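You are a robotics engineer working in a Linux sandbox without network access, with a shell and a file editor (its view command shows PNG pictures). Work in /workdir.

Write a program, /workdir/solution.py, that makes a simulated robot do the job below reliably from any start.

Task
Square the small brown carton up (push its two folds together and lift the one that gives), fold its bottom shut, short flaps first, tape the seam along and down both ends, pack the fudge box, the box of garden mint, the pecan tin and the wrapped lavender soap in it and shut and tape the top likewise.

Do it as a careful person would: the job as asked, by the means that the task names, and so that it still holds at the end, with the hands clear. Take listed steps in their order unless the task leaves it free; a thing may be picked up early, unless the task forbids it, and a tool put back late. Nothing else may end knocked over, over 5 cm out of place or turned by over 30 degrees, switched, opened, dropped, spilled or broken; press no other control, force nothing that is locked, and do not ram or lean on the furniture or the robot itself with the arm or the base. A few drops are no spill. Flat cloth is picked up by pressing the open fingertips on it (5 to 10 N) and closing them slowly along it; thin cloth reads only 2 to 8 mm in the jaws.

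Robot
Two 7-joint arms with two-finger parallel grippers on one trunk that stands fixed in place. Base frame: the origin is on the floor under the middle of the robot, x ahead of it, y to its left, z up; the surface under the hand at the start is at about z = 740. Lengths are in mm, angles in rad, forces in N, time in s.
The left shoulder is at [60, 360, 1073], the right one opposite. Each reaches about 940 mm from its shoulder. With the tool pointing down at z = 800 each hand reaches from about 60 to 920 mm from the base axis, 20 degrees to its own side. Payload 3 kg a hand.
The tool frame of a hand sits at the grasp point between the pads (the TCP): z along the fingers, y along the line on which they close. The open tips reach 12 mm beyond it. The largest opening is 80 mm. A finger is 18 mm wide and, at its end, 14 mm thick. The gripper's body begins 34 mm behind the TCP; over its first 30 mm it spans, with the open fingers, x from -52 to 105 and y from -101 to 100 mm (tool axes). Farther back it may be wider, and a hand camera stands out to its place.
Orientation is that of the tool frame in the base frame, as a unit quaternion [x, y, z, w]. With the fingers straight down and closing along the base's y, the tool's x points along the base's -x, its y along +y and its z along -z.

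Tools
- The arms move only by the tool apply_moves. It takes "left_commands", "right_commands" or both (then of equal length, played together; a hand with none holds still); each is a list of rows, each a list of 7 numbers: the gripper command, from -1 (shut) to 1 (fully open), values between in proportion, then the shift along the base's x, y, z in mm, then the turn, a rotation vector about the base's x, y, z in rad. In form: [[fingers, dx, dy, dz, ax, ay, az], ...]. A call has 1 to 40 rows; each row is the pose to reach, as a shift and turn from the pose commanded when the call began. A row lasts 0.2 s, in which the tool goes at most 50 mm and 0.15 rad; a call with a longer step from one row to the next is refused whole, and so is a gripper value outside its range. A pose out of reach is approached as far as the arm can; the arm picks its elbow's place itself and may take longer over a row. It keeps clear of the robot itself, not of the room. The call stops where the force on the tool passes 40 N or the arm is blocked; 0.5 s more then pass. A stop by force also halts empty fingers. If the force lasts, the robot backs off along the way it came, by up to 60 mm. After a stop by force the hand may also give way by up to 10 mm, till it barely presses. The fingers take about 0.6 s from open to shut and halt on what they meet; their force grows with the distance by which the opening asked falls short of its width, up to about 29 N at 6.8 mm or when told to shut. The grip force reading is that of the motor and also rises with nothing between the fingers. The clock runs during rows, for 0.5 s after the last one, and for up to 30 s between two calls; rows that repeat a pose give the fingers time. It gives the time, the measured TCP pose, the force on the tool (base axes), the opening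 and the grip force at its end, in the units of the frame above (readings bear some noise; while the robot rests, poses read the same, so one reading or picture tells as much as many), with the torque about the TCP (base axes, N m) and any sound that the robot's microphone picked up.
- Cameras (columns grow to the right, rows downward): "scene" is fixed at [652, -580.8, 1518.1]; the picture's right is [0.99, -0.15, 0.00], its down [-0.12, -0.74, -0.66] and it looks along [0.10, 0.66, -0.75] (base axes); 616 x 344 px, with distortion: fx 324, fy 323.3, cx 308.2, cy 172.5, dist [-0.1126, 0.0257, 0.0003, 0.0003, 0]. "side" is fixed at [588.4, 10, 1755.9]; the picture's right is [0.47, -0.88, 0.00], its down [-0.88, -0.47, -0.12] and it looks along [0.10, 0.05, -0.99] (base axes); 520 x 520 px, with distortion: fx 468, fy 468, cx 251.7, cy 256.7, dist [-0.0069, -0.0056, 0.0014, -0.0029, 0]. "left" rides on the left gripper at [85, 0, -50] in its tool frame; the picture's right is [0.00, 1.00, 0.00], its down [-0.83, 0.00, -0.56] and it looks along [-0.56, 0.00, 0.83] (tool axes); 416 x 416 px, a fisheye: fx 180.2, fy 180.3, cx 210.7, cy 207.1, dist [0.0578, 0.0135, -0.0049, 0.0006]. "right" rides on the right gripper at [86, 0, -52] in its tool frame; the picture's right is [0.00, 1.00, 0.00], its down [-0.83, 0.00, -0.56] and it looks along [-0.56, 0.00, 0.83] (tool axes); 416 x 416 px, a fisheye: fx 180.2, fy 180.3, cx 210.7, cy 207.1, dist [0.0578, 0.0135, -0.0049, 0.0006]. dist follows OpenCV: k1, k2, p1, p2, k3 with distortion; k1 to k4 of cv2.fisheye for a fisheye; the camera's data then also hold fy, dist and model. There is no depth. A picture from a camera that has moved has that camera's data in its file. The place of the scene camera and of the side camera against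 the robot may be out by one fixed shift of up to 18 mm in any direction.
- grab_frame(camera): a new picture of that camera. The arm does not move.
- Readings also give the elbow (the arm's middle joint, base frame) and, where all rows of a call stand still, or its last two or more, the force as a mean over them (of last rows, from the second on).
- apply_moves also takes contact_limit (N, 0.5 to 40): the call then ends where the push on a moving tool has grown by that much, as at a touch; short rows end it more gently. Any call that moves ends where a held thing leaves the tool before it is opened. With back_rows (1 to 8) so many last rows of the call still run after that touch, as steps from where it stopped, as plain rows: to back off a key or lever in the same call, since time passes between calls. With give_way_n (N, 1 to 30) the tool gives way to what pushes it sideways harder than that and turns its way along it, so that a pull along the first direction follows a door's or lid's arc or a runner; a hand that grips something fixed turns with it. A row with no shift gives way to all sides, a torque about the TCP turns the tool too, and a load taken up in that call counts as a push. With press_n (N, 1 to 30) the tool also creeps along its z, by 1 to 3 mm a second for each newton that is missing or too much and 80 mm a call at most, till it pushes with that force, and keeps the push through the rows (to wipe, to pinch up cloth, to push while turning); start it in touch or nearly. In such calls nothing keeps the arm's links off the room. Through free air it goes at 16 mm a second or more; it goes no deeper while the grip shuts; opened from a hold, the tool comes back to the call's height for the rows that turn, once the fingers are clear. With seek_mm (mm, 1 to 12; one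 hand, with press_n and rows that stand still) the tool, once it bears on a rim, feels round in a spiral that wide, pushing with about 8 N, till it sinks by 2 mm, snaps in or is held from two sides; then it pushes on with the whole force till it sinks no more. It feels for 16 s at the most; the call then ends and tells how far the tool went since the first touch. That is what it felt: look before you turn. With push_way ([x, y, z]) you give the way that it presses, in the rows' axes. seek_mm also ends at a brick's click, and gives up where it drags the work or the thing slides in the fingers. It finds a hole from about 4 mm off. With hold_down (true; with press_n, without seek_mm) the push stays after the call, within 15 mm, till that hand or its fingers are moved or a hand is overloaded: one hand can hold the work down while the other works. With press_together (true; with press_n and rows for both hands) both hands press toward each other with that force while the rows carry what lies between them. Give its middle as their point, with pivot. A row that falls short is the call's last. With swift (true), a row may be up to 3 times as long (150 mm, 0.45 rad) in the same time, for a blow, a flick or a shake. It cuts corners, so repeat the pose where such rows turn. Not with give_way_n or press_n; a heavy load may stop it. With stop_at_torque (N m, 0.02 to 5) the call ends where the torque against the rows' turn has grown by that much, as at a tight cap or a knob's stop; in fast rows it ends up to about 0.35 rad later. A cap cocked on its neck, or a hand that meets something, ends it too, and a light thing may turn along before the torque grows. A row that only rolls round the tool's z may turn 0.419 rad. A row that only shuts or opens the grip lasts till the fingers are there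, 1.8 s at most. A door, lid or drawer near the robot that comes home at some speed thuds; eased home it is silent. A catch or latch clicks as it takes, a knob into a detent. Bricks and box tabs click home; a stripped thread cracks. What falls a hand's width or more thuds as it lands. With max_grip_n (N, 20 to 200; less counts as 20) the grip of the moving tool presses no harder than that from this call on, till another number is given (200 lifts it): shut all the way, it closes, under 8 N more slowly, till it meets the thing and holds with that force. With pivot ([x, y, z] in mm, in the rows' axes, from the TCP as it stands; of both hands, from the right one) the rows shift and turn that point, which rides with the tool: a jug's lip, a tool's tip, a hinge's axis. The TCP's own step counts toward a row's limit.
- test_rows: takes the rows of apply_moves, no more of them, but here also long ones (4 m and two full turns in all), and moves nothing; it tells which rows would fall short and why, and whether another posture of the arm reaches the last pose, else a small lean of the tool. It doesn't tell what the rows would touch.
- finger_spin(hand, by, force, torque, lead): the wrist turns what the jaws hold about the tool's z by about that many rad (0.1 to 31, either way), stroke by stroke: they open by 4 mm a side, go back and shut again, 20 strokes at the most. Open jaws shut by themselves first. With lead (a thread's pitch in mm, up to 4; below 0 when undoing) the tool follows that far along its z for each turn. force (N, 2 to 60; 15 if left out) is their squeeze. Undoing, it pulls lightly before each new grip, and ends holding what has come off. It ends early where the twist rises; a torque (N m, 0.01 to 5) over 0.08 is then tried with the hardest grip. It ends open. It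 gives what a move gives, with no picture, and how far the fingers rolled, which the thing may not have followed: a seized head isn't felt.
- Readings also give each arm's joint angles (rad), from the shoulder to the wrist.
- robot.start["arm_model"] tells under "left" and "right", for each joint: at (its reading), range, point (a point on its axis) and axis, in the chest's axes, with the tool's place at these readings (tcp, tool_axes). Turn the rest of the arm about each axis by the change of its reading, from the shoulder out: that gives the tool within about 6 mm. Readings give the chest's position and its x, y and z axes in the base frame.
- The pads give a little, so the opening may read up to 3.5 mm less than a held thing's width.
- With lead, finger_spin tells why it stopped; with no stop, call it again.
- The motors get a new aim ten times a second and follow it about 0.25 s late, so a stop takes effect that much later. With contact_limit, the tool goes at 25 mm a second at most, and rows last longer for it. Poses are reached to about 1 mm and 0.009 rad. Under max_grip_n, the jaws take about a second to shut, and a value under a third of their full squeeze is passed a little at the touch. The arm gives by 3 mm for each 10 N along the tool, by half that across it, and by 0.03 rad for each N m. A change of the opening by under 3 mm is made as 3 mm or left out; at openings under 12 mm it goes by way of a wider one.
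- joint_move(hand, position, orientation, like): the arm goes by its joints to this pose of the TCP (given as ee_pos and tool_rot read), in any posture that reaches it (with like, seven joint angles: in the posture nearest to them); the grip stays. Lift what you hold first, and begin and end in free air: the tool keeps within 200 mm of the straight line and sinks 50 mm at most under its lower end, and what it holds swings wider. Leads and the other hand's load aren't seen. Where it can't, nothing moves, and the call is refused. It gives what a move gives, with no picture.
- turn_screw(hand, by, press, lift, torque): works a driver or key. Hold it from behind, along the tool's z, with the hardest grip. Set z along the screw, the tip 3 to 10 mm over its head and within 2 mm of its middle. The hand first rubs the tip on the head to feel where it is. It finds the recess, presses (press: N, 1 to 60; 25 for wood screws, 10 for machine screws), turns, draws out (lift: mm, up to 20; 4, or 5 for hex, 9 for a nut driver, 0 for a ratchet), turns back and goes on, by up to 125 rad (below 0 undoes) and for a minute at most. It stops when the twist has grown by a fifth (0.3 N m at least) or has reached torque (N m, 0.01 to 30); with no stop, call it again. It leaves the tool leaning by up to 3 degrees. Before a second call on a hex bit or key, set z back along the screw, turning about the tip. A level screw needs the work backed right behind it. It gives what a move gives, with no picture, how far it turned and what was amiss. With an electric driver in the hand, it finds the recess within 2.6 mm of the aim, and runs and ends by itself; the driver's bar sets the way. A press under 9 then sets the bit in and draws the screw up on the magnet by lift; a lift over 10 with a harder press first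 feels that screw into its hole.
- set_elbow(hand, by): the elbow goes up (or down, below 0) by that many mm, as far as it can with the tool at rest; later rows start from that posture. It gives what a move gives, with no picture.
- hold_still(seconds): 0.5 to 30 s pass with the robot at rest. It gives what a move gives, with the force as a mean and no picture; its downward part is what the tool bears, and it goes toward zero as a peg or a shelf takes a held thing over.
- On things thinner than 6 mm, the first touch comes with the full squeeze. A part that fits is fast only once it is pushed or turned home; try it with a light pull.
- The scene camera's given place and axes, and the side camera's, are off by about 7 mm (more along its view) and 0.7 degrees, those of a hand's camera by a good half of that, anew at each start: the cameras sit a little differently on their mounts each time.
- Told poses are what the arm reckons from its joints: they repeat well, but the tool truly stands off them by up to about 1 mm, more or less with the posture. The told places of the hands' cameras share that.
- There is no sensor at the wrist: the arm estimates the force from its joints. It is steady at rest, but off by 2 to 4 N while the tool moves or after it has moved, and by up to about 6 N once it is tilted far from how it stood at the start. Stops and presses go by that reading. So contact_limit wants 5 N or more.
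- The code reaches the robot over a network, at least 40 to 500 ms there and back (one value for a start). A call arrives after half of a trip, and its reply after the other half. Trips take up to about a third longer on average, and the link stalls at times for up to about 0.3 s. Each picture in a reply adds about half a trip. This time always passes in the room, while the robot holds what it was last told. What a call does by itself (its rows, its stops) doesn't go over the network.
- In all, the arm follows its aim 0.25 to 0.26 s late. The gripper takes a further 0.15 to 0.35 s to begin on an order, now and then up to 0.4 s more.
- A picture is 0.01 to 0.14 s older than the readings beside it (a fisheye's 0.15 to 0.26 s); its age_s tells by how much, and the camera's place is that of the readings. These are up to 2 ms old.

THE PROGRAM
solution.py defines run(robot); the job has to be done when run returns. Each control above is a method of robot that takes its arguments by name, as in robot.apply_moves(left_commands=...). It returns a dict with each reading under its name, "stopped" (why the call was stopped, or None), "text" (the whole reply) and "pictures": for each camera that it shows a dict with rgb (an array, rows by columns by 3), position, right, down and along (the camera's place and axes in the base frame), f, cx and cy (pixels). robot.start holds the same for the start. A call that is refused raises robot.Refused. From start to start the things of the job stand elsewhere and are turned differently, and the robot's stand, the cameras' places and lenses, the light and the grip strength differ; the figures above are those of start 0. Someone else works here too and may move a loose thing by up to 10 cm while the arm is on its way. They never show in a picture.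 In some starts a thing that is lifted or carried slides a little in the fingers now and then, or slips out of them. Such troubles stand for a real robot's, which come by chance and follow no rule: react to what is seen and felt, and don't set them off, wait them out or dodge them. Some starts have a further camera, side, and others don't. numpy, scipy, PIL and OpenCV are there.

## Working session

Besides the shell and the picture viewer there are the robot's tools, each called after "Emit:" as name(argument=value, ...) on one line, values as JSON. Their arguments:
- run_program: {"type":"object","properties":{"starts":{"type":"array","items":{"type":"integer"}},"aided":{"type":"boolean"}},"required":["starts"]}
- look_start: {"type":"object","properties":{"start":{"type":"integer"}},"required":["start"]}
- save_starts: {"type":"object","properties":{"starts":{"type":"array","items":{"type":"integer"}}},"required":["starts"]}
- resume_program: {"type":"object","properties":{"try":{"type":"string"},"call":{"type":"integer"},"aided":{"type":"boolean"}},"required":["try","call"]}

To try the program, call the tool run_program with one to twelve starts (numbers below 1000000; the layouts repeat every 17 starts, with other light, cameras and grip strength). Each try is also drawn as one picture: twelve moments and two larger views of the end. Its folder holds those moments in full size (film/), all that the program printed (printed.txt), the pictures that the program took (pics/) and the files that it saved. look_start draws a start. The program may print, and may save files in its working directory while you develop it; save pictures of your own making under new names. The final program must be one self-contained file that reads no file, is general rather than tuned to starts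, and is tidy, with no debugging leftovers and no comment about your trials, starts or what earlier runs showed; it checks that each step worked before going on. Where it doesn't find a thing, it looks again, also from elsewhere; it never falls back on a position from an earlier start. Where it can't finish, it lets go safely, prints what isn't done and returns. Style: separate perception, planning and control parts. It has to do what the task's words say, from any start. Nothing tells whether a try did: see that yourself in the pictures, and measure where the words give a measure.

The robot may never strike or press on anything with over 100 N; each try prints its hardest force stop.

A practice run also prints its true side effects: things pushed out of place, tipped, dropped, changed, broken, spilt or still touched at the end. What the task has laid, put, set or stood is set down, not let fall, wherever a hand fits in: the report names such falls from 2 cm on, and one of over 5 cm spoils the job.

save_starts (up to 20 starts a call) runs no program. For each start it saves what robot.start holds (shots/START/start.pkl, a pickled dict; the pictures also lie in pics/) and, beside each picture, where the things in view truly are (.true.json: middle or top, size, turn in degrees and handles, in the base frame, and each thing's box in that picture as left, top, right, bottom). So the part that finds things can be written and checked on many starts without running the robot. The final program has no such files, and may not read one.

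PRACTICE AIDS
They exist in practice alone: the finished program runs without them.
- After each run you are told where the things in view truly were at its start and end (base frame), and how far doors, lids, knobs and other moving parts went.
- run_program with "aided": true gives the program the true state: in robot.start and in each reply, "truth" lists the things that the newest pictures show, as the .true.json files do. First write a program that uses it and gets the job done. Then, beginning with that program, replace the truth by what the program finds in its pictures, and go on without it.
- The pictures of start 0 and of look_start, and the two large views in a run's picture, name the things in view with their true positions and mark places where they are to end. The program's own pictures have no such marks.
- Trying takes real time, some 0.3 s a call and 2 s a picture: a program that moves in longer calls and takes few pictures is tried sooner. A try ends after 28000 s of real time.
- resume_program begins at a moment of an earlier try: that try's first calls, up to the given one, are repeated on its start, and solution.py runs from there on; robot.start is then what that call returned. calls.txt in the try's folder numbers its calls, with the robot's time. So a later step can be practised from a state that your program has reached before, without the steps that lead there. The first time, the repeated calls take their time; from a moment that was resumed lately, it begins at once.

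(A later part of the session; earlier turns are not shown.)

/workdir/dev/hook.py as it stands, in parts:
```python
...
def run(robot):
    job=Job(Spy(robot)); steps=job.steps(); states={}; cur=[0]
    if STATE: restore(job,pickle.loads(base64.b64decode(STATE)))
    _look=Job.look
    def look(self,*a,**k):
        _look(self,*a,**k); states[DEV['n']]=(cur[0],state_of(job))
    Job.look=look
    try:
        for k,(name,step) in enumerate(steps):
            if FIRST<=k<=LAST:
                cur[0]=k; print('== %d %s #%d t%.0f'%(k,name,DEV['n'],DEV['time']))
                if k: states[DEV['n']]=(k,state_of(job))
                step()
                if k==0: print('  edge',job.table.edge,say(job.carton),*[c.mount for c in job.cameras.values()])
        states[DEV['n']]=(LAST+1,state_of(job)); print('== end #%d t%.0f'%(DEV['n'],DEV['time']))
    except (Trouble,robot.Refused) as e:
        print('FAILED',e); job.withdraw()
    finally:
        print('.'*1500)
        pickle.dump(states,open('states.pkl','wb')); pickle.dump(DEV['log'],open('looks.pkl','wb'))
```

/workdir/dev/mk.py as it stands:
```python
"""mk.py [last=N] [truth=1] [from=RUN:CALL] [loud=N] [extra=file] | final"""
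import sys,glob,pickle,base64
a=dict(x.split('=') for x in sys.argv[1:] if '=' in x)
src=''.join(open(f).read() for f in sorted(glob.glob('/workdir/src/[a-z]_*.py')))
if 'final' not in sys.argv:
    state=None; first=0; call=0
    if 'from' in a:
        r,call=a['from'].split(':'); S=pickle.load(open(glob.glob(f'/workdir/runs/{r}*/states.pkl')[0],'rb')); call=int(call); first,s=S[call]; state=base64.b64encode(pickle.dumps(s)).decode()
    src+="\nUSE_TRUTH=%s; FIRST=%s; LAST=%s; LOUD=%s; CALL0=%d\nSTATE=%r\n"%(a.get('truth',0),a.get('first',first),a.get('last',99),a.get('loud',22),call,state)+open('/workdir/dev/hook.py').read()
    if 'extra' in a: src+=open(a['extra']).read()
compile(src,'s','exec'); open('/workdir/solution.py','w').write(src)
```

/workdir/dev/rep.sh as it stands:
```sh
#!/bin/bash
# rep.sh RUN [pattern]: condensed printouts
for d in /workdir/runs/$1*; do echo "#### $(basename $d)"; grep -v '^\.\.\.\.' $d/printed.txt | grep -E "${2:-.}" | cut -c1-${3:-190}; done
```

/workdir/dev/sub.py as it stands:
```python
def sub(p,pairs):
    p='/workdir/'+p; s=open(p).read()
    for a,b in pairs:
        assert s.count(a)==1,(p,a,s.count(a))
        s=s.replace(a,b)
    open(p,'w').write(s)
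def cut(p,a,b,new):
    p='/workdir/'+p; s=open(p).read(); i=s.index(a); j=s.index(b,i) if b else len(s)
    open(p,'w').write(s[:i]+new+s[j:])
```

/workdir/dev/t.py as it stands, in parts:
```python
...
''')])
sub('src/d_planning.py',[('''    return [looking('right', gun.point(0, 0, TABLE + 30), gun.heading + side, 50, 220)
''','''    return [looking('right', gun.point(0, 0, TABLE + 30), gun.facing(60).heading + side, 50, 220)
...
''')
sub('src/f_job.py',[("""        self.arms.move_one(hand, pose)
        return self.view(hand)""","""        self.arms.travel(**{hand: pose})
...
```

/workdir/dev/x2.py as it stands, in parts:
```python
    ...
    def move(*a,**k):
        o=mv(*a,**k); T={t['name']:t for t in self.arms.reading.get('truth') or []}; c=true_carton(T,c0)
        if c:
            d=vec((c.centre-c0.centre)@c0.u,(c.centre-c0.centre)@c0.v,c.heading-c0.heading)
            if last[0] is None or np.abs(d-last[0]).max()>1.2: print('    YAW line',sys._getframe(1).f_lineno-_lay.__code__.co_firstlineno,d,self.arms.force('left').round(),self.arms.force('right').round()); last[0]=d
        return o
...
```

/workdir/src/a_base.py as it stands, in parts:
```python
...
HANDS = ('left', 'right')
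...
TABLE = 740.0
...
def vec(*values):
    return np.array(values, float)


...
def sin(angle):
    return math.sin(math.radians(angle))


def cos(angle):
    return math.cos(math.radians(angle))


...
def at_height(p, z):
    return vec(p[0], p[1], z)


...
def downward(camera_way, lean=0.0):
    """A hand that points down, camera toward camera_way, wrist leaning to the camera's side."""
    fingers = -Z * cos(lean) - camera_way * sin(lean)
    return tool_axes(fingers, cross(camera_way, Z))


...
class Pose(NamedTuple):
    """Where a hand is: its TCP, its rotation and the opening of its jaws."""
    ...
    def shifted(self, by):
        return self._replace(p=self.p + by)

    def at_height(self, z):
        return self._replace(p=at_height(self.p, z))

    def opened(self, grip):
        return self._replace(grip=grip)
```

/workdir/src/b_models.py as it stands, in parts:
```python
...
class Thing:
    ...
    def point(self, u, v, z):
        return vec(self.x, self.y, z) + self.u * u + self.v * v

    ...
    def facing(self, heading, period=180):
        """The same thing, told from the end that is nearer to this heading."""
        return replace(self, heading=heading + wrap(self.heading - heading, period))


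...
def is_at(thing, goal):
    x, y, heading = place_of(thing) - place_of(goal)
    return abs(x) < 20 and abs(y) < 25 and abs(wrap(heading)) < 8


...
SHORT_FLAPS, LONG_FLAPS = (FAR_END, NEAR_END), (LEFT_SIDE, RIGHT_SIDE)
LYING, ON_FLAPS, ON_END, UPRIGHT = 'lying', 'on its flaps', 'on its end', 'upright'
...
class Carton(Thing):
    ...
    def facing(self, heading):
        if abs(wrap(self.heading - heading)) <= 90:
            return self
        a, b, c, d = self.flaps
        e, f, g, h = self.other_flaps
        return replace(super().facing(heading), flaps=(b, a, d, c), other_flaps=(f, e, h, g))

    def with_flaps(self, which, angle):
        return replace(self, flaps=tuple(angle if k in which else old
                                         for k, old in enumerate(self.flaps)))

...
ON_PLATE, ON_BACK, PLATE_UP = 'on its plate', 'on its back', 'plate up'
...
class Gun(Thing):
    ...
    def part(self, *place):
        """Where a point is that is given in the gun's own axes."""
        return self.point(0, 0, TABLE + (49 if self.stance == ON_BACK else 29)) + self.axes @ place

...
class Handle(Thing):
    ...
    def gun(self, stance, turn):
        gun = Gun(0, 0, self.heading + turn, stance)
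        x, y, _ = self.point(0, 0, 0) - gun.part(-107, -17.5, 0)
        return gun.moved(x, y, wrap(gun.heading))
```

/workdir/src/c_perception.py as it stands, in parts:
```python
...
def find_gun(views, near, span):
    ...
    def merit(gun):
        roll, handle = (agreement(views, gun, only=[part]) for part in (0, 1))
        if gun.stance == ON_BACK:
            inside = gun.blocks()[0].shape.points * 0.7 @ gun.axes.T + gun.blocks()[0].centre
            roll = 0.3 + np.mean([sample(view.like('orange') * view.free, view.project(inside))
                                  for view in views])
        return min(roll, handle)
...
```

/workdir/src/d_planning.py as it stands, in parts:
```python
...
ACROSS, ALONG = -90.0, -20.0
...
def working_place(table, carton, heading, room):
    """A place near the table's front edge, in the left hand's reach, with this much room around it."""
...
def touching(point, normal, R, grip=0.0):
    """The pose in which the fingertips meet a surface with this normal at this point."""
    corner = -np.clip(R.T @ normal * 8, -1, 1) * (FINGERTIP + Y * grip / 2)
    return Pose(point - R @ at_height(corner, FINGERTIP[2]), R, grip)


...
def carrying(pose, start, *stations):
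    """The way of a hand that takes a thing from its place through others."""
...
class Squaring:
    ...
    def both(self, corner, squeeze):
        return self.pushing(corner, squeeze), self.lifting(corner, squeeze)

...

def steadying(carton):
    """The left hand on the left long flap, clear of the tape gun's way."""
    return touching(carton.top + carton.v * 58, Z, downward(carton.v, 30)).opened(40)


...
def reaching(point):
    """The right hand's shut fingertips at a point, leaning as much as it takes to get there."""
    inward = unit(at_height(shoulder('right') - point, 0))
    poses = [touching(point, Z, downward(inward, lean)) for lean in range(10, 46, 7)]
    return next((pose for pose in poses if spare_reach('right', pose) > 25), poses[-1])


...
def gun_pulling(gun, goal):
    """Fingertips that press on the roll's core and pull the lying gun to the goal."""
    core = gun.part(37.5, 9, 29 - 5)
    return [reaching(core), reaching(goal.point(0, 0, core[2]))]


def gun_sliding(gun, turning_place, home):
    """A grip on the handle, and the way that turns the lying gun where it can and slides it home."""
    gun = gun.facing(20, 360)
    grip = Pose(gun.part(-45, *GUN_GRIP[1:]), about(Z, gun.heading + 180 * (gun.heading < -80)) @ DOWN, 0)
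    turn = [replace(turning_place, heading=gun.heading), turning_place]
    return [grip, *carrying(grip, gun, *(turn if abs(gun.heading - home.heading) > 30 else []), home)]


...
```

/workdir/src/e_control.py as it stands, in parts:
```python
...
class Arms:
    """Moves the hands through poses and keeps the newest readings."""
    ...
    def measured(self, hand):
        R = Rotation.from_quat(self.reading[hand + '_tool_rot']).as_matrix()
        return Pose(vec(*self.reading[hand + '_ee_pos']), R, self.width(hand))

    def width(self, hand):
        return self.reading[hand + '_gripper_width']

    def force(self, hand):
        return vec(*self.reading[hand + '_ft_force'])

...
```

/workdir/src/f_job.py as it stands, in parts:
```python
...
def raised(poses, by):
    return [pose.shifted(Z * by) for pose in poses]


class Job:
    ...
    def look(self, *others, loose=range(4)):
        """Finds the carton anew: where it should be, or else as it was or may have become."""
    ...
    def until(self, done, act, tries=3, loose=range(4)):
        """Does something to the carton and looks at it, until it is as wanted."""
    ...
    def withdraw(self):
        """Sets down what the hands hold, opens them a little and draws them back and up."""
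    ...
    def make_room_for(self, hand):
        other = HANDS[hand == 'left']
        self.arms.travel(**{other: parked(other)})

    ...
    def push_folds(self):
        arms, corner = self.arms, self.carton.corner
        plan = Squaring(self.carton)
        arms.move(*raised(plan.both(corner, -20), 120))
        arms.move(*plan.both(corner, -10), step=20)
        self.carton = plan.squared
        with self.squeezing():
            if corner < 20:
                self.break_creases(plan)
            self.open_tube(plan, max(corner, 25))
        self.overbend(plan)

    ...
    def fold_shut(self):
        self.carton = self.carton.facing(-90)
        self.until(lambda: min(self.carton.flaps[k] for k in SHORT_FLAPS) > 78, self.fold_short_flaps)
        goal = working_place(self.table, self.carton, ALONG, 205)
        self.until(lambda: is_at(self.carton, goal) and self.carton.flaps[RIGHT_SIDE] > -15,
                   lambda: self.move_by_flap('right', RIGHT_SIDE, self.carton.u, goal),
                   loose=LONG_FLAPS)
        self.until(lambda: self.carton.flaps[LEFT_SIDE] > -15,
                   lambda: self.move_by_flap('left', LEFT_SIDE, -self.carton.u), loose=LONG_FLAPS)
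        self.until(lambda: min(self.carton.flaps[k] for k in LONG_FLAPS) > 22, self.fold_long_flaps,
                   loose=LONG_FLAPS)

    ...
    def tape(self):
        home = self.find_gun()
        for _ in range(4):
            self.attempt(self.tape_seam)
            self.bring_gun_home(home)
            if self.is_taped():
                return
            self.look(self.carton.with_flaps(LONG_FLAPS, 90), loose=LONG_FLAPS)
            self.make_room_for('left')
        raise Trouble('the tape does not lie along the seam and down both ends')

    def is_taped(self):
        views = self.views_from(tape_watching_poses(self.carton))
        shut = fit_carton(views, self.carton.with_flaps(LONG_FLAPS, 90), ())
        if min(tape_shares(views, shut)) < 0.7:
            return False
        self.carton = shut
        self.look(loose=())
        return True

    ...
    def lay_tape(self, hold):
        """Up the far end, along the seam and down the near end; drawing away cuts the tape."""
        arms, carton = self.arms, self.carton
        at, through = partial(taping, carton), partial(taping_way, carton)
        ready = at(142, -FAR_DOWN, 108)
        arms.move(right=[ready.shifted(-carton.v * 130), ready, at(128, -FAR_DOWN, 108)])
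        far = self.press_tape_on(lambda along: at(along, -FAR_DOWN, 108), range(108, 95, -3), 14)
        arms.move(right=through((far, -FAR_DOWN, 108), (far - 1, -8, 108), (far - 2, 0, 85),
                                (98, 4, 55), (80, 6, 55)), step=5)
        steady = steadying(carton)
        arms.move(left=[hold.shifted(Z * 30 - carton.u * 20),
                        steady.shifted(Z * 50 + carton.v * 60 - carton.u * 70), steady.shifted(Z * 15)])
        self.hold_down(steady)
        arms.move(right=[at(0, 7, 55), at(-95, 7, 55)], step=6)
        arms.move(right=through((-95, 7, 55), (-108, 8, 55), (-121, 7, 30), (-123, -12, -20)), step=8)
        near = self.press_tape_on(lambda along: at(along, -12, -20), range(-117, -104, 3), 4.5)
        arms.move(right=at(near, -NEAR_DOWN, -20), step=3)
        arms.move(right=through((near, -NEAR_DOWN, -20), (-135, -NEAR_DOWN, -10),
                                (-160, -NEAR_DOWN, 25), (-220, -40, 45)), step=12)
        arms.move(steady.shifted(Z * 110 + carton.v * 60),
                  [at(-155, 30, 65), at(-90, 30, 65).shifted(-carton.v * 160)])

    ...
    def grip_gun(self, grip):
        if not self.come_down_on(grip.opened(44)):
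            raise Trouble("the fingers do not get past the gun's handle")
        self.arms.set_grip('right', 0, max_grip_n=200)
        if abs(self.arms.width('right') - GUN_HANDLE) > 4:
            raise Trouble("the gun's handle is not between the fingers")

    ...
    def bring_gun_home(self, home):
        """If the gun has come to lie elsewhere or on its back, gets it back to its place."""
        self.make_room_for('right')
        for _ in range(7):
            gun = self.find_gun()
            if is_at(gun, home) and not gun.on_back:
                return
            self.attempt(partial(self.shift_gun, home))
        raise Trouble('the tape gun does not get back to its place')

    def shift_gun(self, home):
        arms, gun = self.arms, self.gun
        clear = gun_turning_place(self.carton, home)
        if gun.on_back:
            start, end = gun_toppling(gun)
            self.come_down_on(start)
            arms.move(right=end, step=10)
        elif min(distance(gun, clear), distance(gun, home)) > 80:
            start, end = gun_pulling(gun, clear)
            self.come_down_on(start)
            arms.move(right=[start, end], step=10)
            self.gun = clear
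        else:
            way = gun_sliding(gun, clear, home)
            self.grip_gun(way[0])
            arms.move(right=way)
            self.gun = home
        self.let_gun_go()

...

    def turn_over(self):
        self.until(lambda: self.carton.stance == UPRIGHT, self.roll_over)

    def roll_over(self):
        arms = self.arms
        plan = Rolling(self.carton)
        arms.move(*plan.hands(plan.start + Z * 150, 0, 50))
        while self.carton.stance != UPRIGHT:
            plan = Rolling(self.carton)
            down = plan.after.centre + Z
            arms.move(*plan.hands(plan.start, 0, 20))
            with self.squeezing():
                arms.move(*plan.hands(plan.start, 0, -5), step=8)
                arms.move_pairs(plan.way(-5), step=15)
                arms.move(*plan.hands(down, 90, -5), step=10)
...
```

```bash
cd /workdir/dev; cat > p.py <<'E'
from sub import *
sub('src/d_planning.py',[("""    core = gun.part(37.5, 9, 29 - 5)
    return [reaching(core), reaching(goal.point(0, 0, core[2]))]
""","""    core = at_height(gun.part(37.5, 9, 0), TABLE + 58 - 5)
    return [reaching(core), reaching(goal.point(0, 0, core[2]))]


def gun_flipping(gun, goal):
    \"\"\"A grip on the tail of a gun that is plate up, and the way that turns it end over end: the
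    handle swivels between the pads, so the gun hangs nose down before it is laid on its plate.\"\"\"
    side = -1 if 40 < gun.heading < 80 else 1

    def tail(thing, angle, lean, camera_way):
        p = thing.part(-135, -17.5, 0) + (thing.u * (1 - cos(angle)) + Z * sin(angle)) * 310
        return Pose(p, downward(camera_way * side, lean * side), 0)
    up = [tail(gun, angle, angle / 6 - 15, gun.u) for angle in range(0, 91, 10)]
    down = [tail(goal, angle, 35, -goal.u) for angle in range(80, -1, -10)]
    return [*up, tail(goal, 90, 0, -goal.u), *down]
"""),
('''def steadying(carton):''','''def shoving(carton, goal):
    """The open right hand presses on the shut carton and takes it to the goal."""
    press = touching(carton.top - Z * 8, Z, downward(-carton.u, 15)).opened(80)
    return [press, *carrying(press, carton, goal)]


def steadying(carton):''')])
sub('src/f_job.py',[("""        arms.move(*plan.both(corner, -10), step=20)
""","""        arms.move(*raised(plan.both(corner, -10), 15))
        arms.move(*plan.both(corner, -10), step=5)
"""),
("self.carton = self.carton.facing(-90)","self.carton = self.carton.facing((ACROSS + ALONG) / 2)"),
("""            self.look(self.carton.with_flaps(LONG_FLAPS, 90), loose=LONG_FLAPS)
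            self.make_room_for('left')
""","""            self.fold_shut()
            self.make_room_for('left')
"""),
("""    def is_taped(self):
""","""    def is_taped(self):
        self.look(loose=LONG_FLAPS)
"""),
("""        self.carton = shut
        self.look(loose=())
""","""        self.carton = shut
"""),
("""        arms.move(steady.shifted(Z * 110 + carton.v * 60),""","""        self.carton = carton.with_flaps(LONG_FLAPS, 90)
        arms.move(steady.shifted(Z * 110 + carton.v * 60),"""),
("if is_at(gun, home) and not gun.on_back:","if is_at(gun, home) and gun.stance == ON_PLATE:"),
("        if gun.on_back:\n","        if gun.stance == ON_BACK:\n"),
("""        else:
            way = gun_sliding(gun, clear, home)
""","""        elif gun.stance == PLATE_UP:
            way = gun_flipping(gun, clear)
            self.grip_gun(way[0])
            arms.move(right=way, step=20)
            self.gun = clear
        else:
            way = gun_sliding(gun, clear, home)
"""),
("has come to lie elsewhere or on its back,","has come to lie elsewhere or has fallen over,"),
("""    def turn_over(self):
        self.until(lambda: self.carton.stance == UPRIGHT, self.roll_over)
""","""    def turn_over(self):
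        goal = working_place(self.table, self.carton, ALONG, 205)
        self.look(loose=())
        self.until(lambda: is_at(self.carton, goal), partial(self.shove, goal), 4, ())
        self.until(lambda: self.carton.stance == UPRIGHT, self.roll_over)

    def shove(self, goal):
        way = shoving(self.carton, goal)
        self.make_room_for('right')
        self.arms.move(right=[way[0].shifted(Z * 100), way[0].shifted(Z * 20)])
        self.arms.move(right=way, step=8)
        self.arms.move(right=way[-1].shifted(Z * 100))
        self.carton = goal
""")])
E
python p.py; cd ..; cat > dev/x3.py <<'E'

_restore=restore
def restore(job,s):
    _restore(job,s); job.arms.aim={h:job.arms.measured(h) for h in HANDS}
def probe(self):
    home=self.gun; self.withdraw(); self.bring_gun_home(home)
Job.tape=probe
_mv=Arms._play
def play(self,rows,options):
    if sys._getframe(2).f_code.co_name!='shift_gun' or len(rows['right'])<15: return _mv(self,rows,options)
    for i in range(0,len(rows['right']),6):
        f=_mv(self,{'right':rows['right'][i:i+6]},options); t={t['name']:t for t in self.reading.get('truth') or []}.get('blue tape gun')
        print('   flip',self.aim['right'].p,self.force('right'),self.width('right'),t and (t['centre'],t['yaw'],t['tilt']))
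        if f: return f
Arms._play=play
E
python dev/mk.py from=085_start20:76 last=4 extra=dev/x3.py
```

```text
(no output)
```

Emit:
resume_program(try="085_start20", call=110, aided=true)

```text
start 20: the program crashed; ended at 254 s after 0 calls; force stops 0; side effects: none; picture: runs/087_start20/film.png
truly, at the start (base frame, mm): small brown carton middle [635.0, -11.0, 742.0], turned -65.0 degrees; fudge box middle [609.0, 297.0, 760.0], turned -78.0 degrees; small brown carton inside top [595.0, -30.0, 818.0], turned -65.0 degrees; box of garden mint middle [706.0, 318.0, 764.0], turned -78.0 degrees; pecan tin middle [629.0, 202.0, 763.0], turned -78.0 degrees; wrapped lavender soap middle [722.0, 222.0, 757.0], turned -78.0 degrees; small brown carton front bottom flap middle [555.0, -49.0, 742.0], turned to 0.0 degrees (shut 90.0, open 0.0); small brown carton left bottom flap middle [545.0, -20.0, 748.0], turned to 0.0 degrees (shut 90.0, open 0.0); small brown carton back bottom flap middle [619.0, -184.0, 751.0], turned to 0.0 degrees (shut 90.0, open 0.0); small brown carton left wall middle [622.0, 16.0, 748.0], turned to 2.0 degrees (shut 90.0, open 0.0); small brown carton back wall middle [699.0, -146.0, 751.0], turned to 178.0 degrees (shut 90.0, open 0.0); lid middle [700.0, 610.0, 1010.0], turned 90.0 degrees; wooden gift tray middle [667.0, 263.0, 745.0], turned -78.0 degrees; small brown carton left top flap middle [699.0, 53.0, 748.0], turned to 0.0 degrees (shut 90.0, open 0.0); small brown carton front top flap middle [715.0, 27.0, 742.0], turned to 0.0 degrees (shut 90.0, open 0.0); water bottle middle [700.0, 610.0, 906.0], turned 90.0 degrees
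truly, at the end (base frame, mm): small brown carton middle [585.0, -176.0, 866.0], turned -19.0 degrees; fudge box middle [609.0, 297.0, 760.0], turned -78.0 degrees; small brown carton inside top [610.0, -103.0, 911.0], turned -19.0 degrees; box of garden mint middle [706.0, 318.0, 764.0], turned -78.0 degrees; pecan tin middle [629.0, 202.0, 763.0], turned -78.0 degrees; wrapped lavender soap middle [722.0, 222.0, 757.0], turned -78.0 degrees; small brown carton front bottom flap middle [595.0, -147.0, 940.0], turned to 53.3 degrees (shut 90.0, open 0.0); small brown carton left bottom flap middle [548.0, -83.0, 913.0], turned to 90.8 degrees (shut 90.0, open 0.0); small brown carton back bottom flap middle [632.0, -62.0, 940.0], turned to 53.3 degrees (shut 90.0, open 0.0); small brown carton right bottom flap middle [679.0, -125.0, 913.0], turned to 90.4 degrees (shut 90.0, open 0.0); small brown carton left wall middle [512.0, -69.0, 866.0], turned to 87.4 degrees (shut 90.0, open 0.0); small brown carton back wall middle [642.0, -33.0, 866.0], turned to 92.6 degrees (shut 90.0, open 0.0); small brown carton front top flap middle [585.0, -175.0, 778.0], turned to 0.8 degrees (shut 90.0, open 0.0); wooden gift tray middle [667.0, 263.0, 745.0], turned -78.0 degrees; lid middle [700.0, 610.0, 1010.0], turned 90.0 degrees; small brown carton left top flap middle [512.0, -69.0, 782.0], turned to -0.0 degrees (shut 90.0, open 0.0)
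truly, parts that move: small brown carton front bottom flap turns from 90 (shut) to 0 (open) degrees: 0 at the start, 0 to 53.3 on the way, 53.3 at the end; small brown carton left bottom flap turns from 90 (shut) to 0 (open) degrees: 0 at the start, 0 to 90.8 on the way, 90.8 at the end; small brown carton back bottom flap turns from 90 (shut) to 0 (open) degrees: 0 at the start, 0 to 53.3 on the way, 53.3 at the end; small brown carton left wall turns from 90 (shut) to 0 (open) degrees: 2 at the start, 2 to 87.4 on the way, 87.4 at the end; small brown carton back wall turns from 90 (shut) to 0 (open) degrees: 178 at the start, 92.6 to 178 on the way, 92.6 at the end; small brown carton left top flap turns from 90 (shut) to 0 (open) degrees: 0 at the start, 0 to 0 on the way, -0 at the end; small brown carton front top flap turns from 90 (shut) to 0 (open) degrees: 0 at the start, 0 to 0.8 on the way, 0.8 at the end; small brown carton right bottom flap turns from 90 (shut) to 0 (open) degrees: 90.4 at the start, 90.4 to 90.4 on the way, 90.4 at the end
Traceback (most recent call last):
  File "solution.py", line 2125, in run
    if STATE: restore(job,pickle.loads(base64.b64decode(STATE)))
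              ~~~~~~~^^^^^^^^^^^^^^^^^^^^^^^^^^^^^^^^^^^^^^^^^^^
  File "solution.py", line 2146, in restore
    _restore(job,s); job.arms.aim={h:job.arms.measured(h) for h in HANDS}
    ~~~~~~~~^^^^^^^
  File "solution.py", line 2121, in restore
    job.carton=Carton(**s['carton']); job.gun=Gun(**s['gun']); job.table=mk(Table,s['table']); job.cameras={h:mk(Camera,d) for h,d in s['cams'].items()}
                                              ~~~^^^^^^^^^^^^
TypeError: Gun.__init__() got an unexpected keyword argument 'on_back'
```

```bash
cd /workdir; sed -i "s/job.gun=Gun(\*\*s\['gun'\])/job.gun=Gun(**{k:v for k,v in s['gun'].items() if k!='on_back'})/" dev/hook.py; python dev/mk.py from=085_start20:76 last=4 extra=dev/x3.py
```

```text
(no output)
```

Emit:
resume_program(try="085_start20", call=110, aided=true)

```text
start 20: the program ran to its end; ended at 384 s after 78 calls; force stops 0; side effects: none; picture: runs/088_start20/film.png
truly, at the start (base frame, mm): small brown carton middle [635.0, -11.0, 742.0], turned -65.0 degrees; fudge box middle [609.0, 297.0, 760.0], turned -78.0 degrees; small brown carton inside top [595.0, -30.0, 818.0], turned -65.0 degrees; box of garden mint middle [706.0, 318.0, 764.0], turned -78.0 degrees; pecan tin middle [629.0, 202.0, 763.0], turned -78.0 degrees; wrapped lavender soap middle [722.0, 222.0, 757.0], turned -78.0 degrees; small brown carton front bottom flap middle [555.0, -49.0, 742.0], turned to 0.0 degrees (shut 90.0, open 0.0); small brown carton left bottom flap middle [545.0, -20.0, 748.0], turned to 0.0 degrees (shut 90.0, open 0.0); small brown carton back bottom flap middle [619.0, -184.0, 751.0], turned to 0.0 degrees (shut 90.0, open 0.0); small brown carton left wall middle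 [622.0, 16.0, 748.0], turned to 2.0 degrees (shut 90.0, open 0.0); small brown carton back wall middle [699.0, -146.0, 751.0], turned to 178.0 degrees (shut 90.0, open 0.0); lid middle [700.0, 610.0, 1010.0], turned 90.0 degrees; wooden gift tray middle [667.0, 263.0, 745.0], turned -78.0 degrees; small brown carton left top flap middle [699.0, 53.0, 748.0], turned to 0.0 degrees (shut 90.0, open 0.0); small brown carton front top flap middle [715.0, 27.0, 742.0], turned to 0.0 degrees (shut 90.0, open 0.0); water bottle middle [700.0, 610.0, 906.0], turned 90.0 degrees
truly, at the end (base frame, mm): small brown carton middle [585.0, -176.0, 866.0], turned -19.0 degrees; fudge box middle [609.0, 297.0, 760.0], turned -78.0 degrees; small brown carton inside top [610.0, -103.0, 911.0], turned -19.0 degrees; box of garden mint middle [706.0, 318.0, 764.0], turned -78.0 degrees; pecan tin middle [629.0, 202.0, 763.0], turned -78.0 degrees; wrapped lavender soap middle [722.0, 222.0, 757.0], turned -78.0 degrees; blue tape gun middle [710.0, -378.0, 769.0], turned 9.0 degrees; small brown carton right bottom flap middle [679.0, -125.0, 913.0], turned to 90.4 degrees (shut 90.0, open 0.0); small brown carton front bottom flap middle [595.0, -147.0, 940.0], turned to 53.3 degrees (shut 90.0, open 0.0); small brown carton right wall middle [714.0, -139.0, 866.0], turned to 87.4 degrees (shut 90.0, open 0.0); small brown carton right top flap middle [714.0, -139.0, 782.0], turned to 0.0 degrees (shut 90.0, open 0.0); small brown carton back bottom flap middle [632.0, -62.0, 940.0], turned to 53.3 degrees (shut 90.0, open 0.0); small brown carton front top flap middle [585.0, -175.0, 778.0], turned to 0.8 degrees (shut 90.0, open 0.0); small brown carton left bottom flap middle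 [548.0, -83.0, 913.0], turned to 90.8 degrees (shut 90.0, open 0.0); small brown carton back wall middle [642.0, -33.0, 866.0], turned to 92.6 degrees (shut 90.0, open 0.0); lid middle [700.0, 610.0, 1010.0], turned 90.0 degrees
truly, parts that move: small brown carton front bottom flap turns from 90 (shut) to 0 (open) degrees: 0 at the start, 0 to 53.3 on the way, 53.3 at the end; small brown carton left bottom flap turns from 90 (shut) to 0 (open) degrees: 0 at the start, 0 to 90.8 on the way, 90.8 at the end; small brown carton back bottom flap turns from 90 (shut) to 0 (open) degrees: 0 at the start, 0 to 53.3 on the way, 53.3 at the end; small brown carton left wall turns from 90 (shut) to 0 (open) degrees: 2 at the start, 2 to 87.4 on the way, 87.4 at the end; small brown carton back wall turns from 90 (shut) to 0 (open) degrees: 178 at the start, 92.6 to 178 on the way, 92.6 at the end; small brown carton left top flap turns from 90 (shut) to 0 (open) degrees: 0 at the start, 0 to 0 on the way, -0 at the end; small brown carton front top flap turns from 90 (shut) to 0 (open) degrees: 0 at the start, 0 to 0.8 on the way, 0.8 at the end; small brown carton right bottom flap turns from 90 (shut) to 0 (open) degrees: 90.4 at the start, 90.4 to 90.4 on the way, 90.4 at the end
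stopped in row 4 (right hand): the force on the tool changed by as much as was asked; the 
  gun #130 (759,-425,157) a0.89 err [ 3.7 -1.4  0.2] ('', [740.0, 798.0], 0)
  gun #135 (760,-425,157) a0.86 err [ 5.3 -1.2 -0.2] ('', [740.0, 798.0], 0)
    #139 tape gun in hand [-49.4  17.3  -2.2] w22.1 
   flip [ 767.  -425.5  767. ] [1.9 1.6 0.9] 22.1 ([715.0, -417.0, 769.0], 150.0, 1)
   flip [ 761.3 -441.8  767. ] [-0.7 -0.1  0.5] 22.1 ([716.0, -415.0, 769.0], 129.0, 0)
   flip [ 750.2 -455.1  767. ] [ 1.3  0.5 -0.4] 22.1 ([717.0, -415.0, 769.0], 109.0, 0)
   flip [ 735.2 -463.7  767. ] [ 2.4 -0.1  0.1] 22.1 ([718.0, -414.0, 769.0], 88.0, 0)
   flip [ 718.1 -466.4  767. ] [-0.6  0.1  2.5] 22.1 ([719.0, -414.0, 769.0], 68.0, 0)
   flip [ 701.1 -462.8  767. ] [ 1.2 -1.3  0.4] 22.1 ([721.0, -416.0, 769.0], 47.0, 0)
   flip [ 691.  -457.2  767. ] [ 1.   0.3 -0.4] 22.1 ([721.0, -417.0, 769.0], 33.0, 0)
  gun #154 (712,-378,9) a0.87 err [ 1.6 -0.2  0.4] ('', [740.0, 798.0], 0)
== end #154 t384
.........................................................................................................................................................................................................................................................................................................................................................................................................................................................................................................................................................................................................................................................................................................................................................................................................................................................................................................................................................................................................................................................................................................................................................................................................................................................................................................................................................................................................................................................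...................................................................................................
```

```bash
cd /workdir; dev/rep.sh 088 . 200
```

```text
#### 088_start20
== 4 taping the bottom #0 t254
  gun #85 (665,-411,160) a0.83 err [-2.3  1.9  0.7] ('', [727.0, 808.0], 176)
  gun #90 (664,-411,160) a0.84 err [-2.8  2.1  1.2] ('', [727.0, 808.0], 176)
   flip [ 771.8 -468.2  848.2] [ 0.7 -0.8 -2.3] 22.1 ([659.0, -409.0, 808.0], 160.0, 163)
   flip [ 726.5 -451.9  944.1] [ 1.  -1.4 -1.9] 22.1 ([638.0, -402.0, 856.0], 161.0, 139)
   flip [ 653.1 -425.5 1017.7] [ 0.7  0.2 -4.4] 22.1 ([590.0, -384.0, 904.0], 160.0, 123)
   flip [ 560.3 -392.1 1060.2] [ 1.1  0.  -4.8] 22.1 ([504.0, -353.0, 943.0], 160.0, 120)
   flip [ 531.6 -371.9 1070.5] [ 0.2 -0.3 -3.8] 22.1 ([478.0, -337.0, 950.0], 163.0, 117)
   flip [ 646.3 -383.5 1073.2] [ 0.8 -2.  -4.4] 22.1 ([590.0, -357.0, 952.0], 171.0, 117)
   flip [ 722.8 -391.3 1075. ] [ 0.6 -0.2 -3.4] 22.1 ([664.0, -370.0, 955.0], 176.0, 117)
   flip [ 837.5 -402.9 1077.7] [ 0.5  0.  -4. ] 22.1 ([778.0, -389.0, 956.0], -175.0, 115)
    #103 shift_gun:1884 F[-1  0  0][ 0 -1 -5] w79.7,22.1  right hand out of reach, approached as far as the arm can: row 1 (row 1: the arm is stretched; short by 21.0 m
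   flip [ 836.8 -403.3 1077. ] [-0.5 -1.1 -5.3] 22.1 ([779.0, -391.0, 955.0], -175.0, 115)
Starting the step anew: a hand could not reach its place.
    #104 withdraw:1554 F[ 0 -1  1][ 1  0 -4] w79.7,22.1 stopped in row 5 (right hand): the force on the tool changed by as much as was asked; the 
  gun #112 None err None ([816.0, -412.0, 769.0], [740.0, 798.0], 0)
  gun #114 (817,-413,157) a0.87 err [ 1.  -0.8 -0.6] ('', [740.0, 798.0], 0)
  gun #119 (820,-413,158) a0.88 err [ 3.8 -0.5 -0.1] ('', [740.0, 798.0], 0)
    #122 come_down_on:1844 F[0 0 0][ 0 -1  0] w79.7,0.0 stopped in row 4 (right hand): the force on the tool changed by as much as was asked; the 
  gun #130 (759,-425,157) a0.89 err [ 3.7 -1.4  0.2] ('', [740.0, 798.0], 0)
  gun #135 (760,-425,157) a0.86 err [ 5.3 -1.2 -0.2] ('', [740.0, 798.0], 0)
    #139 tape gun in hand [-49.4  17.3  -2.2] w22.1 
   flip [ 767.  -425.5  767. ] [1.9 1.6 0.9] 22.1 ([715.0, -417.0, 769.0], 150.0, 1)
   flip [ 761.3 -441.8  767. ] [-0.7 -0.1  0.5] 22.1 ([716.0, -415.0, 769.0], 129.0, 0)
   flip [ 750.2 -455.1  767. ] [ 1.3  0.5 -0.4] 22.1 ([717.0, -415.0, 769.0], 109.0, 0)
   flip [ 735.2 -463.7  767. ] [ 2.4 -0.1  0.1] 22.1 ([718.0, -414.0, 769.0], 88.0, 0)
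   flip [ 718.1 -466.4  767. ] [-0.6  0.1  2.5] 22.1 ([719.0, -414.0, 769.0], 68.0, 0)
   flip [ 701.1 -462.8  767. ] [ 1.2 -1.3  0.4] 22.1 ([721.0, -416.0, 769.0], 47.0, 0)
   flip [ 691.  -457.2  767. ] [ 1.   0.3 -0.4] 22.1 ([721.0, -417.0, 769.0], 33.0, 0)
  gun #154 (712,-378,9) a0.87 err [ 1.6 -0.2  0.4] ('', [740.0, 798.0], 0)
== end #154 t384
```

```bash
cd /workdir/dev; cat > p.py <<'E'
from sub import *
cut('src/d_planning.py',"    side = -1 if 40 < gun.heading < 80 else 1\n","\n\ndef gun_sliding","""    side = -1 if 40 < gun.heading < 80 else 1

    def hand(p, camera_way, lean):
        return Pose(p, downward(camera_way * side, lean * side), 0)
    tail, high = vec(-135, -17.5, 0), gun.point(0, 0, TABLE + 335)
    down = [hand(goal.part(*tail) + (goal.u * (1 - cos(angle)) + Z * sin(angle)) * 305, -goal.u,
                 min(60, 15 + 0.75 * angle)) for angle in range(80, -1, -10)]
    return [hand(gun.part(*tail), gun.u, -15), hand(high, gun.u, 0), hand(high, -goal.u, 0), *down]
""")
E
python p.py; cd ..; python dev/mk.py from=085_start20:76 last=4 extra=dev/x3.py
```

```text
(no output)
```

Emit:
resume_program(try="085_start20", call=110, aided=true)

```text
start 20: the program ran to its end; ended at 330 s after 47 calls; force stops 0; side effects: none; picture: runs/089_start20/film.png
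truly, at the start (base frame, mm): small brown carton middle [635.0, -11.0, 742.0], turned -65.0 degrees; fudge box middle [609.0, 297.0, 760.0], turned -78.0 degrees; small brown carton inside top [595.0, -30.0, 818.0], turned -65.0 degrees; box of garden mint middle [706.0, 318.0, 764.0], turned -78.0 degrees; pecan tin middle [629.0, 202.0, 763.0], turned -78.0 degrees; wrapped lavender soap middle [722.0, 222.0, 757.0], turned -78.0 degrees; small brown carton front bottom flap middle [555.0, -49.0, 742.0], turned to 0.0 degrees (shut 90.0, open 0.0); small brown carton left bottom flap middle [545.0, -20.0, 748.0], turned to 0.0 degrees (shut 90.0, open 0.0); small brown carton back bottom flap middle [619.0, -184.0, 751.0], turned to 0.0 degrees (shut 90.0, open 0.0); small brown carton left wall middle [622.0, 16.0, 748.0], turned to 2.0 degrees (shut 90.0, open 0.0); small brown carton back wall middle [699.0, -146.0, 751.0], turned to 178.0 degrees (shut 90.0, open 0.0); lid middle [700.0, 610.0, 1010.0], turned 90.0 degrees; wooden gift tray middle [667.0, 263.0, 745.0], turned -78.0 degrees; small brown carton left top flap middle [699.0, 53.0, 748.0], turned to 0.0 degrees (shut 90.0, open 0.0); small brown carton front top flap middle [715.0, 27.0, 742.0], turned to 0.0 degrees (shut 90.0, open 0.0); water bottle middle [700.0, 610.0, 906.0], turned 90.0 degrees
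truly, at the end (base frame, mm): small brown carton middle [585.0, -176.0, 866.0], turned -19.0 degrees; fudge box middle [609.0, 297.0, 760.0], turned -78.0 degrees; small brown carton inside top [610.0, -103.0, 911.0], turned -19.0 degrees; box of garden mint middle [706.0, 318.0, 764.0], turned -78.0 degrees; pecan tin middle [629.0, 202.0, 763.0], turned -78.0 degrees; wrapped lavender soap middle [722.0, 222.0, 757.0], turned -78.0 degrees; blue tape gun middle [707.0, -379.0, 769.0], turned 9.0 degrees; small brown carton right bottom flap middle [679.0, -125.0, 913.0], turned to 90.4 degrees (shut 90.0, open 0.0); small brown carton front bottom flap middle [595.0, -147.0, 940.0], turned to 53.3 degrees (shut 90.0, open 0.0); small brown carton right wall middle [714.0, -139.0, 866.0], turned to 87.4 degrees (shut 90.0, open 0.0); small brown carton right top flap middle [714.0, -139.0, 782.0], turned to 0.0 degrees (shut 90.0, open 0.0); small brown carton back bottom flap middle [632.0, -62.0, 940.0], turned to 53.3 degrees (shut 90.0, open 0.0); small brown carton front top flap middle [585.0, -175.0, 778.0], turned to 0.8 degrees (shut 90.0, open 0.0); small brown carton left bottom flap middle [548.0, -83.0, 913.0], turned to 90.8 degrees (shut 90.0, open 0.0); small brown carton back wall middle [642.0, -33.0, 866.0], turned to 92.6 degrees (shut 90.0, open 0.0); wooden gift tray middle [667.0, 263.0, 745.0], turned -78.0 degrees
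truly, parts that move: small brown carton front bottom flap turns from 90 (shut) to 0 (open) degrees: 0 at the start, 0 to 53.3 on the way, 53.3 at the end; small brown carton left bottom flap turns from 90 (shut) to 0 (open) degrees: 0 at the start, 0 to 90.8 on the way, 90.8 at the end; small brown carton back bottom flap turns from 90 (shut) to 0 (open) degrees: 0 at the start, 0 to 53.3 on the way, 53.3 at the end; small brown carton left wall turns from 90 (shut) to 0 (open) degrees: 2 at the start, 2 to 87.4 on the way, 87.4 at the end; small brown carton back wall turns from 90 (shut) to 0 (open) degrees: 178 at the start, 92.6 to 178 on the way, 92.6 at the end; small brown carton left top flap turns from 90 (shut) to 0 (open) degrees: 0 at the start, 0 to 0 on the way, -0 at the end; small brown carton front top flap turns from 90 (shut) to 0 (open) degrees: 0 at the start, 0 to 0.8 on the way, 0.8 at the end; small brown carton right bottom flap turns from 90 (shut) to 0 (open) degrees: 90.4 at the start, 90.4 to 90.4 on the way, 90.4 at the end
.2 -435.2  952.3] [ 0.7 -0.6 -3.9] 22.1 ([627.0, -385.0, 860.0], 160.0, 137)
   flip [ 671.  -414.4 1057.5] [ 1.5 -0.6 -4.9] 22.1 ([609.0, -373.0, 944.0], 160.0, 123)
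   flip [ 683.5 -411.7 1074.4] [ 0.5 -1.4 -4.7] 22.1 ([627.0, -403.0, 952.0], -172.0, 114)
   flip [ 799.1 -416.1 1070.6] [ 0.7 -0.1 -5.6] 22.1 ([833.0, -394.0, 941.0], 8.0, 74)
   flip [ 771.  -427.8 1048.1] [ 1.5 -0.9 -5. ] 22.1 ([832.0, -401.0, 929.0], 9.0, 62)
   flip [ 710.5 -437.1 1012.8] [ 1.4  0.7 -4.1] 22.1 ([762.0, -412.0, 889.0], 8.0, 66)
   flip [ 638.9 -448.2  936. ] [-0.3 -0.9  0.7] 22.1 ([738.0, -417.0, 855.0], 8.0, 39)
   flip [ 599.9 -454.2  847.6] [ 0.6 -1.3 -0.3] 22.1 ([724.0, -418.0, 809.0], 8.0, 17)
   flip [ 588.5 -455.9  769. ] [ 2.  -0.7  2.4] 22.1 ([720.0, -419.0, 769.0], 9.0, 1)
  gun #111 (720,-418,9) a0.81 err [ 1.5  0.7 -0.2] ('', [740.0, 798.0], 0)
    #115 tape gun in hand [-43.8  17.9  -1.8] w22.1 
  gun #123 (709,-379,9) a0.86 err [ 2.1 -0.1  0.4] ('', [740.0, 798.0], 0)
== end #123 t330
............................................................................................................................................................................................................................................................................................................................................................................................................................................................................................................................................................................................................................................................................................................................................................................................................................................................................................................................................................................................................................................................................................................................................................................................................................................................................................................................................................................................................................................................................................................................................................
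```

```bash
cd /workdir; dev/rep.sh 089 . 200
```

```text
#### 089_start20
== 4 taping the bottom #0 t254
  gun #85 (665,-411,160) a0.83 err [-2.3  1.9  0.7] ('', [727.0, 808.0], 176)
  gun #90 (664,-411,160) a0.84 err [-2.7  2.   1.1] ('', [727.0, 808.0], 176)
   flip [ 751.4 -456.   847.2] [ 0.1  1.9 -4.1] 22.1 ([639.0, -396.0, 807.0], 160.0, 163)
   flip [ 711.2 -435.2  952.3] [ 0.7 -0.6 -3.9] 22.1 ([627.0, -385.0, 860.0], 160.0, 137)
   flip [ 671.  -414.4 1057.5] [ 1.5 -0.6 -4.9] 22.1 ([609.0, -373.0, 944.0], 160.0, 123)
   flip [ 683.5 -411.7 1074.4] [ 0.5 -1.4 -4.7] 22.1 ([627.0, -403.0, 952.0], -172.0, 114)
   flip [ 799.1 -416.1 1070.6] [ 0.7 -0.1 -5.6] 22.1 ([833.0, -394.0, 941.0], 8.0, 74)
   flip [ 771.  -427.8 1048.1] [ 1.5 -0.9 -5. ] 22.1 ([832.0, -401.0, 929.0], 9.0, 62)
   flip [ 710.5 -437.1 1012.8] [ 1.4  0.7 -4.1] 22.1 ([762.0, -412.0, 889.0], 8.0, 66)
   flip [ 638.9 -448.2  936. ] [-0.3 -0.9  0.7] 22.1 ([738.0, -417.0, 855.0], 8.0, 39)
   flip [ 599.9 -454.2  847.6] [ 0.6 -1.3 -0.3] 22.1 ([724.0, -418.0, 809.0], 8.0, 17)
   flip [ 588.5 -455.9  769. ] [ 2.  -0.7  2.4] 22.1 ([720.0, -419.0, 769.0], 9.0, 1)
  gun #111 (720,-418,9) a0.81 err [ 1.5  0.7 -0.2] ('', [740.0, 798.0], 0)
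    #115 tape gun in hand [-43.8  17.9  -1.8] w22.1 
  gun #123 (709,-379,9) a0.86 err [ 2.1 -0.1  0.4] ('', [740.0, 798.0], 0)
== end #123 t330
```

```bash
cd /workdir; cat > dev/x3.py <<'E'

_restore=restore
def restore(job,s):
    _restore(job,s); job.carton=job.carton.with_flaps(LONG_FLAPS,90)
E
sed -i "s/print('.'\*1500)/print(' '*3000)/" dev/hook.py; python dev/mk.py from=085_start21:153 first=5 last=6 extra=dev/x3.py
```

```text
(no output)
```

Emit:
resume_program(try="085_start21", call=153, aided=true)

```text
start 21: the program ran to its end; ended at 483 s after 46 calls; force stops 0; side effects: none; picture: runs/090_start21/film.png
truly, at the start (base frame, mm): small brown carton middle [592.0, -70.0, 742.0], turned -62.0 degrees; fudge box middle [626.0, 228.0, 760.0], turned -81.0 degrees; small brown carton inside top [553.0, -91.0, 818.0], turned -62.0 degrees; box of garden mint middle [724.0, 244.0, 764.0], turned -81.0 degrees; pecan tin middle [641.0, 133.0, 763.0], turned -81.0 degrees; wrapped lavender soap middle [735.0, 148.0, 757.0], turned -81.0 degrees; small brown carton back bottom flap middle [585.0, -244.0, 751.0], turned to 0.0 degrees (shut 90.0, open 0.0); small brown carton back wall middle [663.0, -202.0, 751.0], turned to 178.0 degrees (shut 90.0, open 0.0); small brown carton right bottom flap middle [602.0, -269.0, 744.0], turned to -0.0 degrees (shut 90.0, open 0.0); small brown carton front bottom flap middle [514.0, -112.0, 742.0], turned to 0.0 degrees (shut 90.0, open 0.0); small brown carton left bottom flap middle [503.0, -83.0, 748.0], turned to 0.0 degrees (shut 90.0, open 0.0); wooden gift tray middle [682.0, 192.0, 745.0], turned -81.0 degrees; small brown carton left wall middle [578.0, -43.0, 748.0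], turned to 2.0 degrees (shut 90.0, open 0.0); small brown carton back top flap middle [741.0, -160.0, 751.0], turned to 0.0 degrees (shut 90.0, open 0.0); small brown carton front top flap middle [671.0, -28.0, 742.0], turned to 0.0 degrees (shut 90.0, open 0.0); small brown carton left top flap middle [653.0, -3.0, 748.0], turned to 0.0 degrees (shut 90.0, open 0.0)
truly, at the end (base frame, mm): small brown carton middle [548.0, -101.0, 792.0], turned 81.0 degrees; small brown carton inside top [624.0, -113.0, 748.0], turned 81.0 degrees; box of garden mint middle [724.0, 244.0, 764.0], turned -81.0 degrees; pecan tin middle [641.0, 133.0, 763.0], turned -81.0 degrees; wrapped lavender soap middle [735.0, 148.0, 757.0], turned -81.0 degrees; small brown carton left top flap middle [607.0, -216.0, 877.0], turned to -0.2 degrees (shut 90.0, open 0.0); small brown carton right top flap middle [642.0, -6.0, 877.0], turned to 1.3 degrees (shut 90.0, open 0.0); small brown carton front top flap middle [513.0, -95.0, 856.0], turned to -70.2 degrees (shut 90.0, open 0.0); small brown carton left wall middle [607.0, -216.0, 792.0], turned to 87.5 degrees (shut 90.0, open 0.0); small brown carton right wall middle [642.0, -5.0, 792.0], turned to 87.5 degrees (shut 90.0, open 0.0); small brown carton back top flap middle [736.0, -126.0, 856.0], turned to -70.3 degrees (shut 90.0, open 0.0); small brown carton back wall middle [701.0, -120.0, 792.0], turned to 92.5 degrees (shut 90.0, open 0.0); small brown carton left bottom flap middle [611.0, -178.0, 746.0], turned to 89.9 degrees (shut 90.0, open 0.0); small brown carton right bottom flap middle [637.0, -43.0, 746.0], turned to 89.9 degrees (shut 90.0, open 0.0); small brown carton front bottom flap middle [586.0, -107.0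, 742.0], turned to 90.2 degrees (shut 90.0, open 0.0); small brown carton back bottom flap middle [663.0, -113.0, 742.0], turned to 90.2 degrees (shut 90.0, open 0.0)
truly, parts that move: small brown carton back bottom flap turns from 90 (shut) to 0 (open) degrees: 0 at the start, -6.2 to 90.3 on the way, 90.2 at the end; small brown carton back wall turns from 90 (shut) to 0 (open) degrees: 178 at the start, 45 to 178 on the way, 92.5 at the end; small brown carton right bottom flap turns from 90 (shut) to 0 (open) degrees: -0 at the start, -0 to 150.5 on the way, 89.9 at the end; small brown carton front bottom flap turns from 90 (shut) to 0 (open) degrees: 0 at the start, -6.5 to 90.3 on the way, 90.2 at the end; small brown carton left bottom flap turns from 90 (shut) to 0 (open) degrees: 0 at the start, 0 to 150.2 on the way, 89.9 at the end; small brown carton left wall turns from 90 (shut) to 0 (open) degrees: 2 at the start, 2 to 135 on the way, 87.5 at the end; small brown carton back top flap turns from 90 (shut) to 0 (open) degrees: 0 at the start, -122.7 to 3.8 on the way, -70.3 at the end; small brown carton front top flap turns from 90 (shut) to 0 (open) degrees: 0 at the start, -122.5 to 1.4 on the way, -70.2 at the end
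```

```bash
cd /workdir; dev/rep.sh 090 '[a-z]' 200
```

```text
#### 090_start21
== 5 turning the carton over #0 t373
  look #156 t374 laps(774,-164,14) c89 F[102, 101, 89, 89] a0.75 | true laps(773,-164,14) c87 F[91, 90, 90, 90] 0.3s
  look #163 t392 laps(619,-130,-19) c87 F[102, 101, 90, 90] a0.80 | true laps(618,-130,-19) c87 F[91, 90, 90, 90] 0.3s
  look #179 t434 ight(619,-127,-20) c93 F[2, 2, 2, -2] a0.82 | true ight(618,-129,-20) c92 F[2, 1, 1, -1] 1.7s
== 6 opening the top #180 t439
  look #188 t459 ight(617,-128,-20) c92 F[2, 2, -69, -67] a0.78 | true ight(617,-127,-20) c92 F[1, 1, -70, -70] 1.0s
  look #199 t483 ight(624,-110,-99) c93 F[-1, 2, -70, -69] a0.78 | true ight(624,-110,-99) c92 F[0, 1, -70, -70] 0.9s
== end #199 t483
```

```bash
cd /workdir; python dev/mk.py
```

```text
(no output)
```

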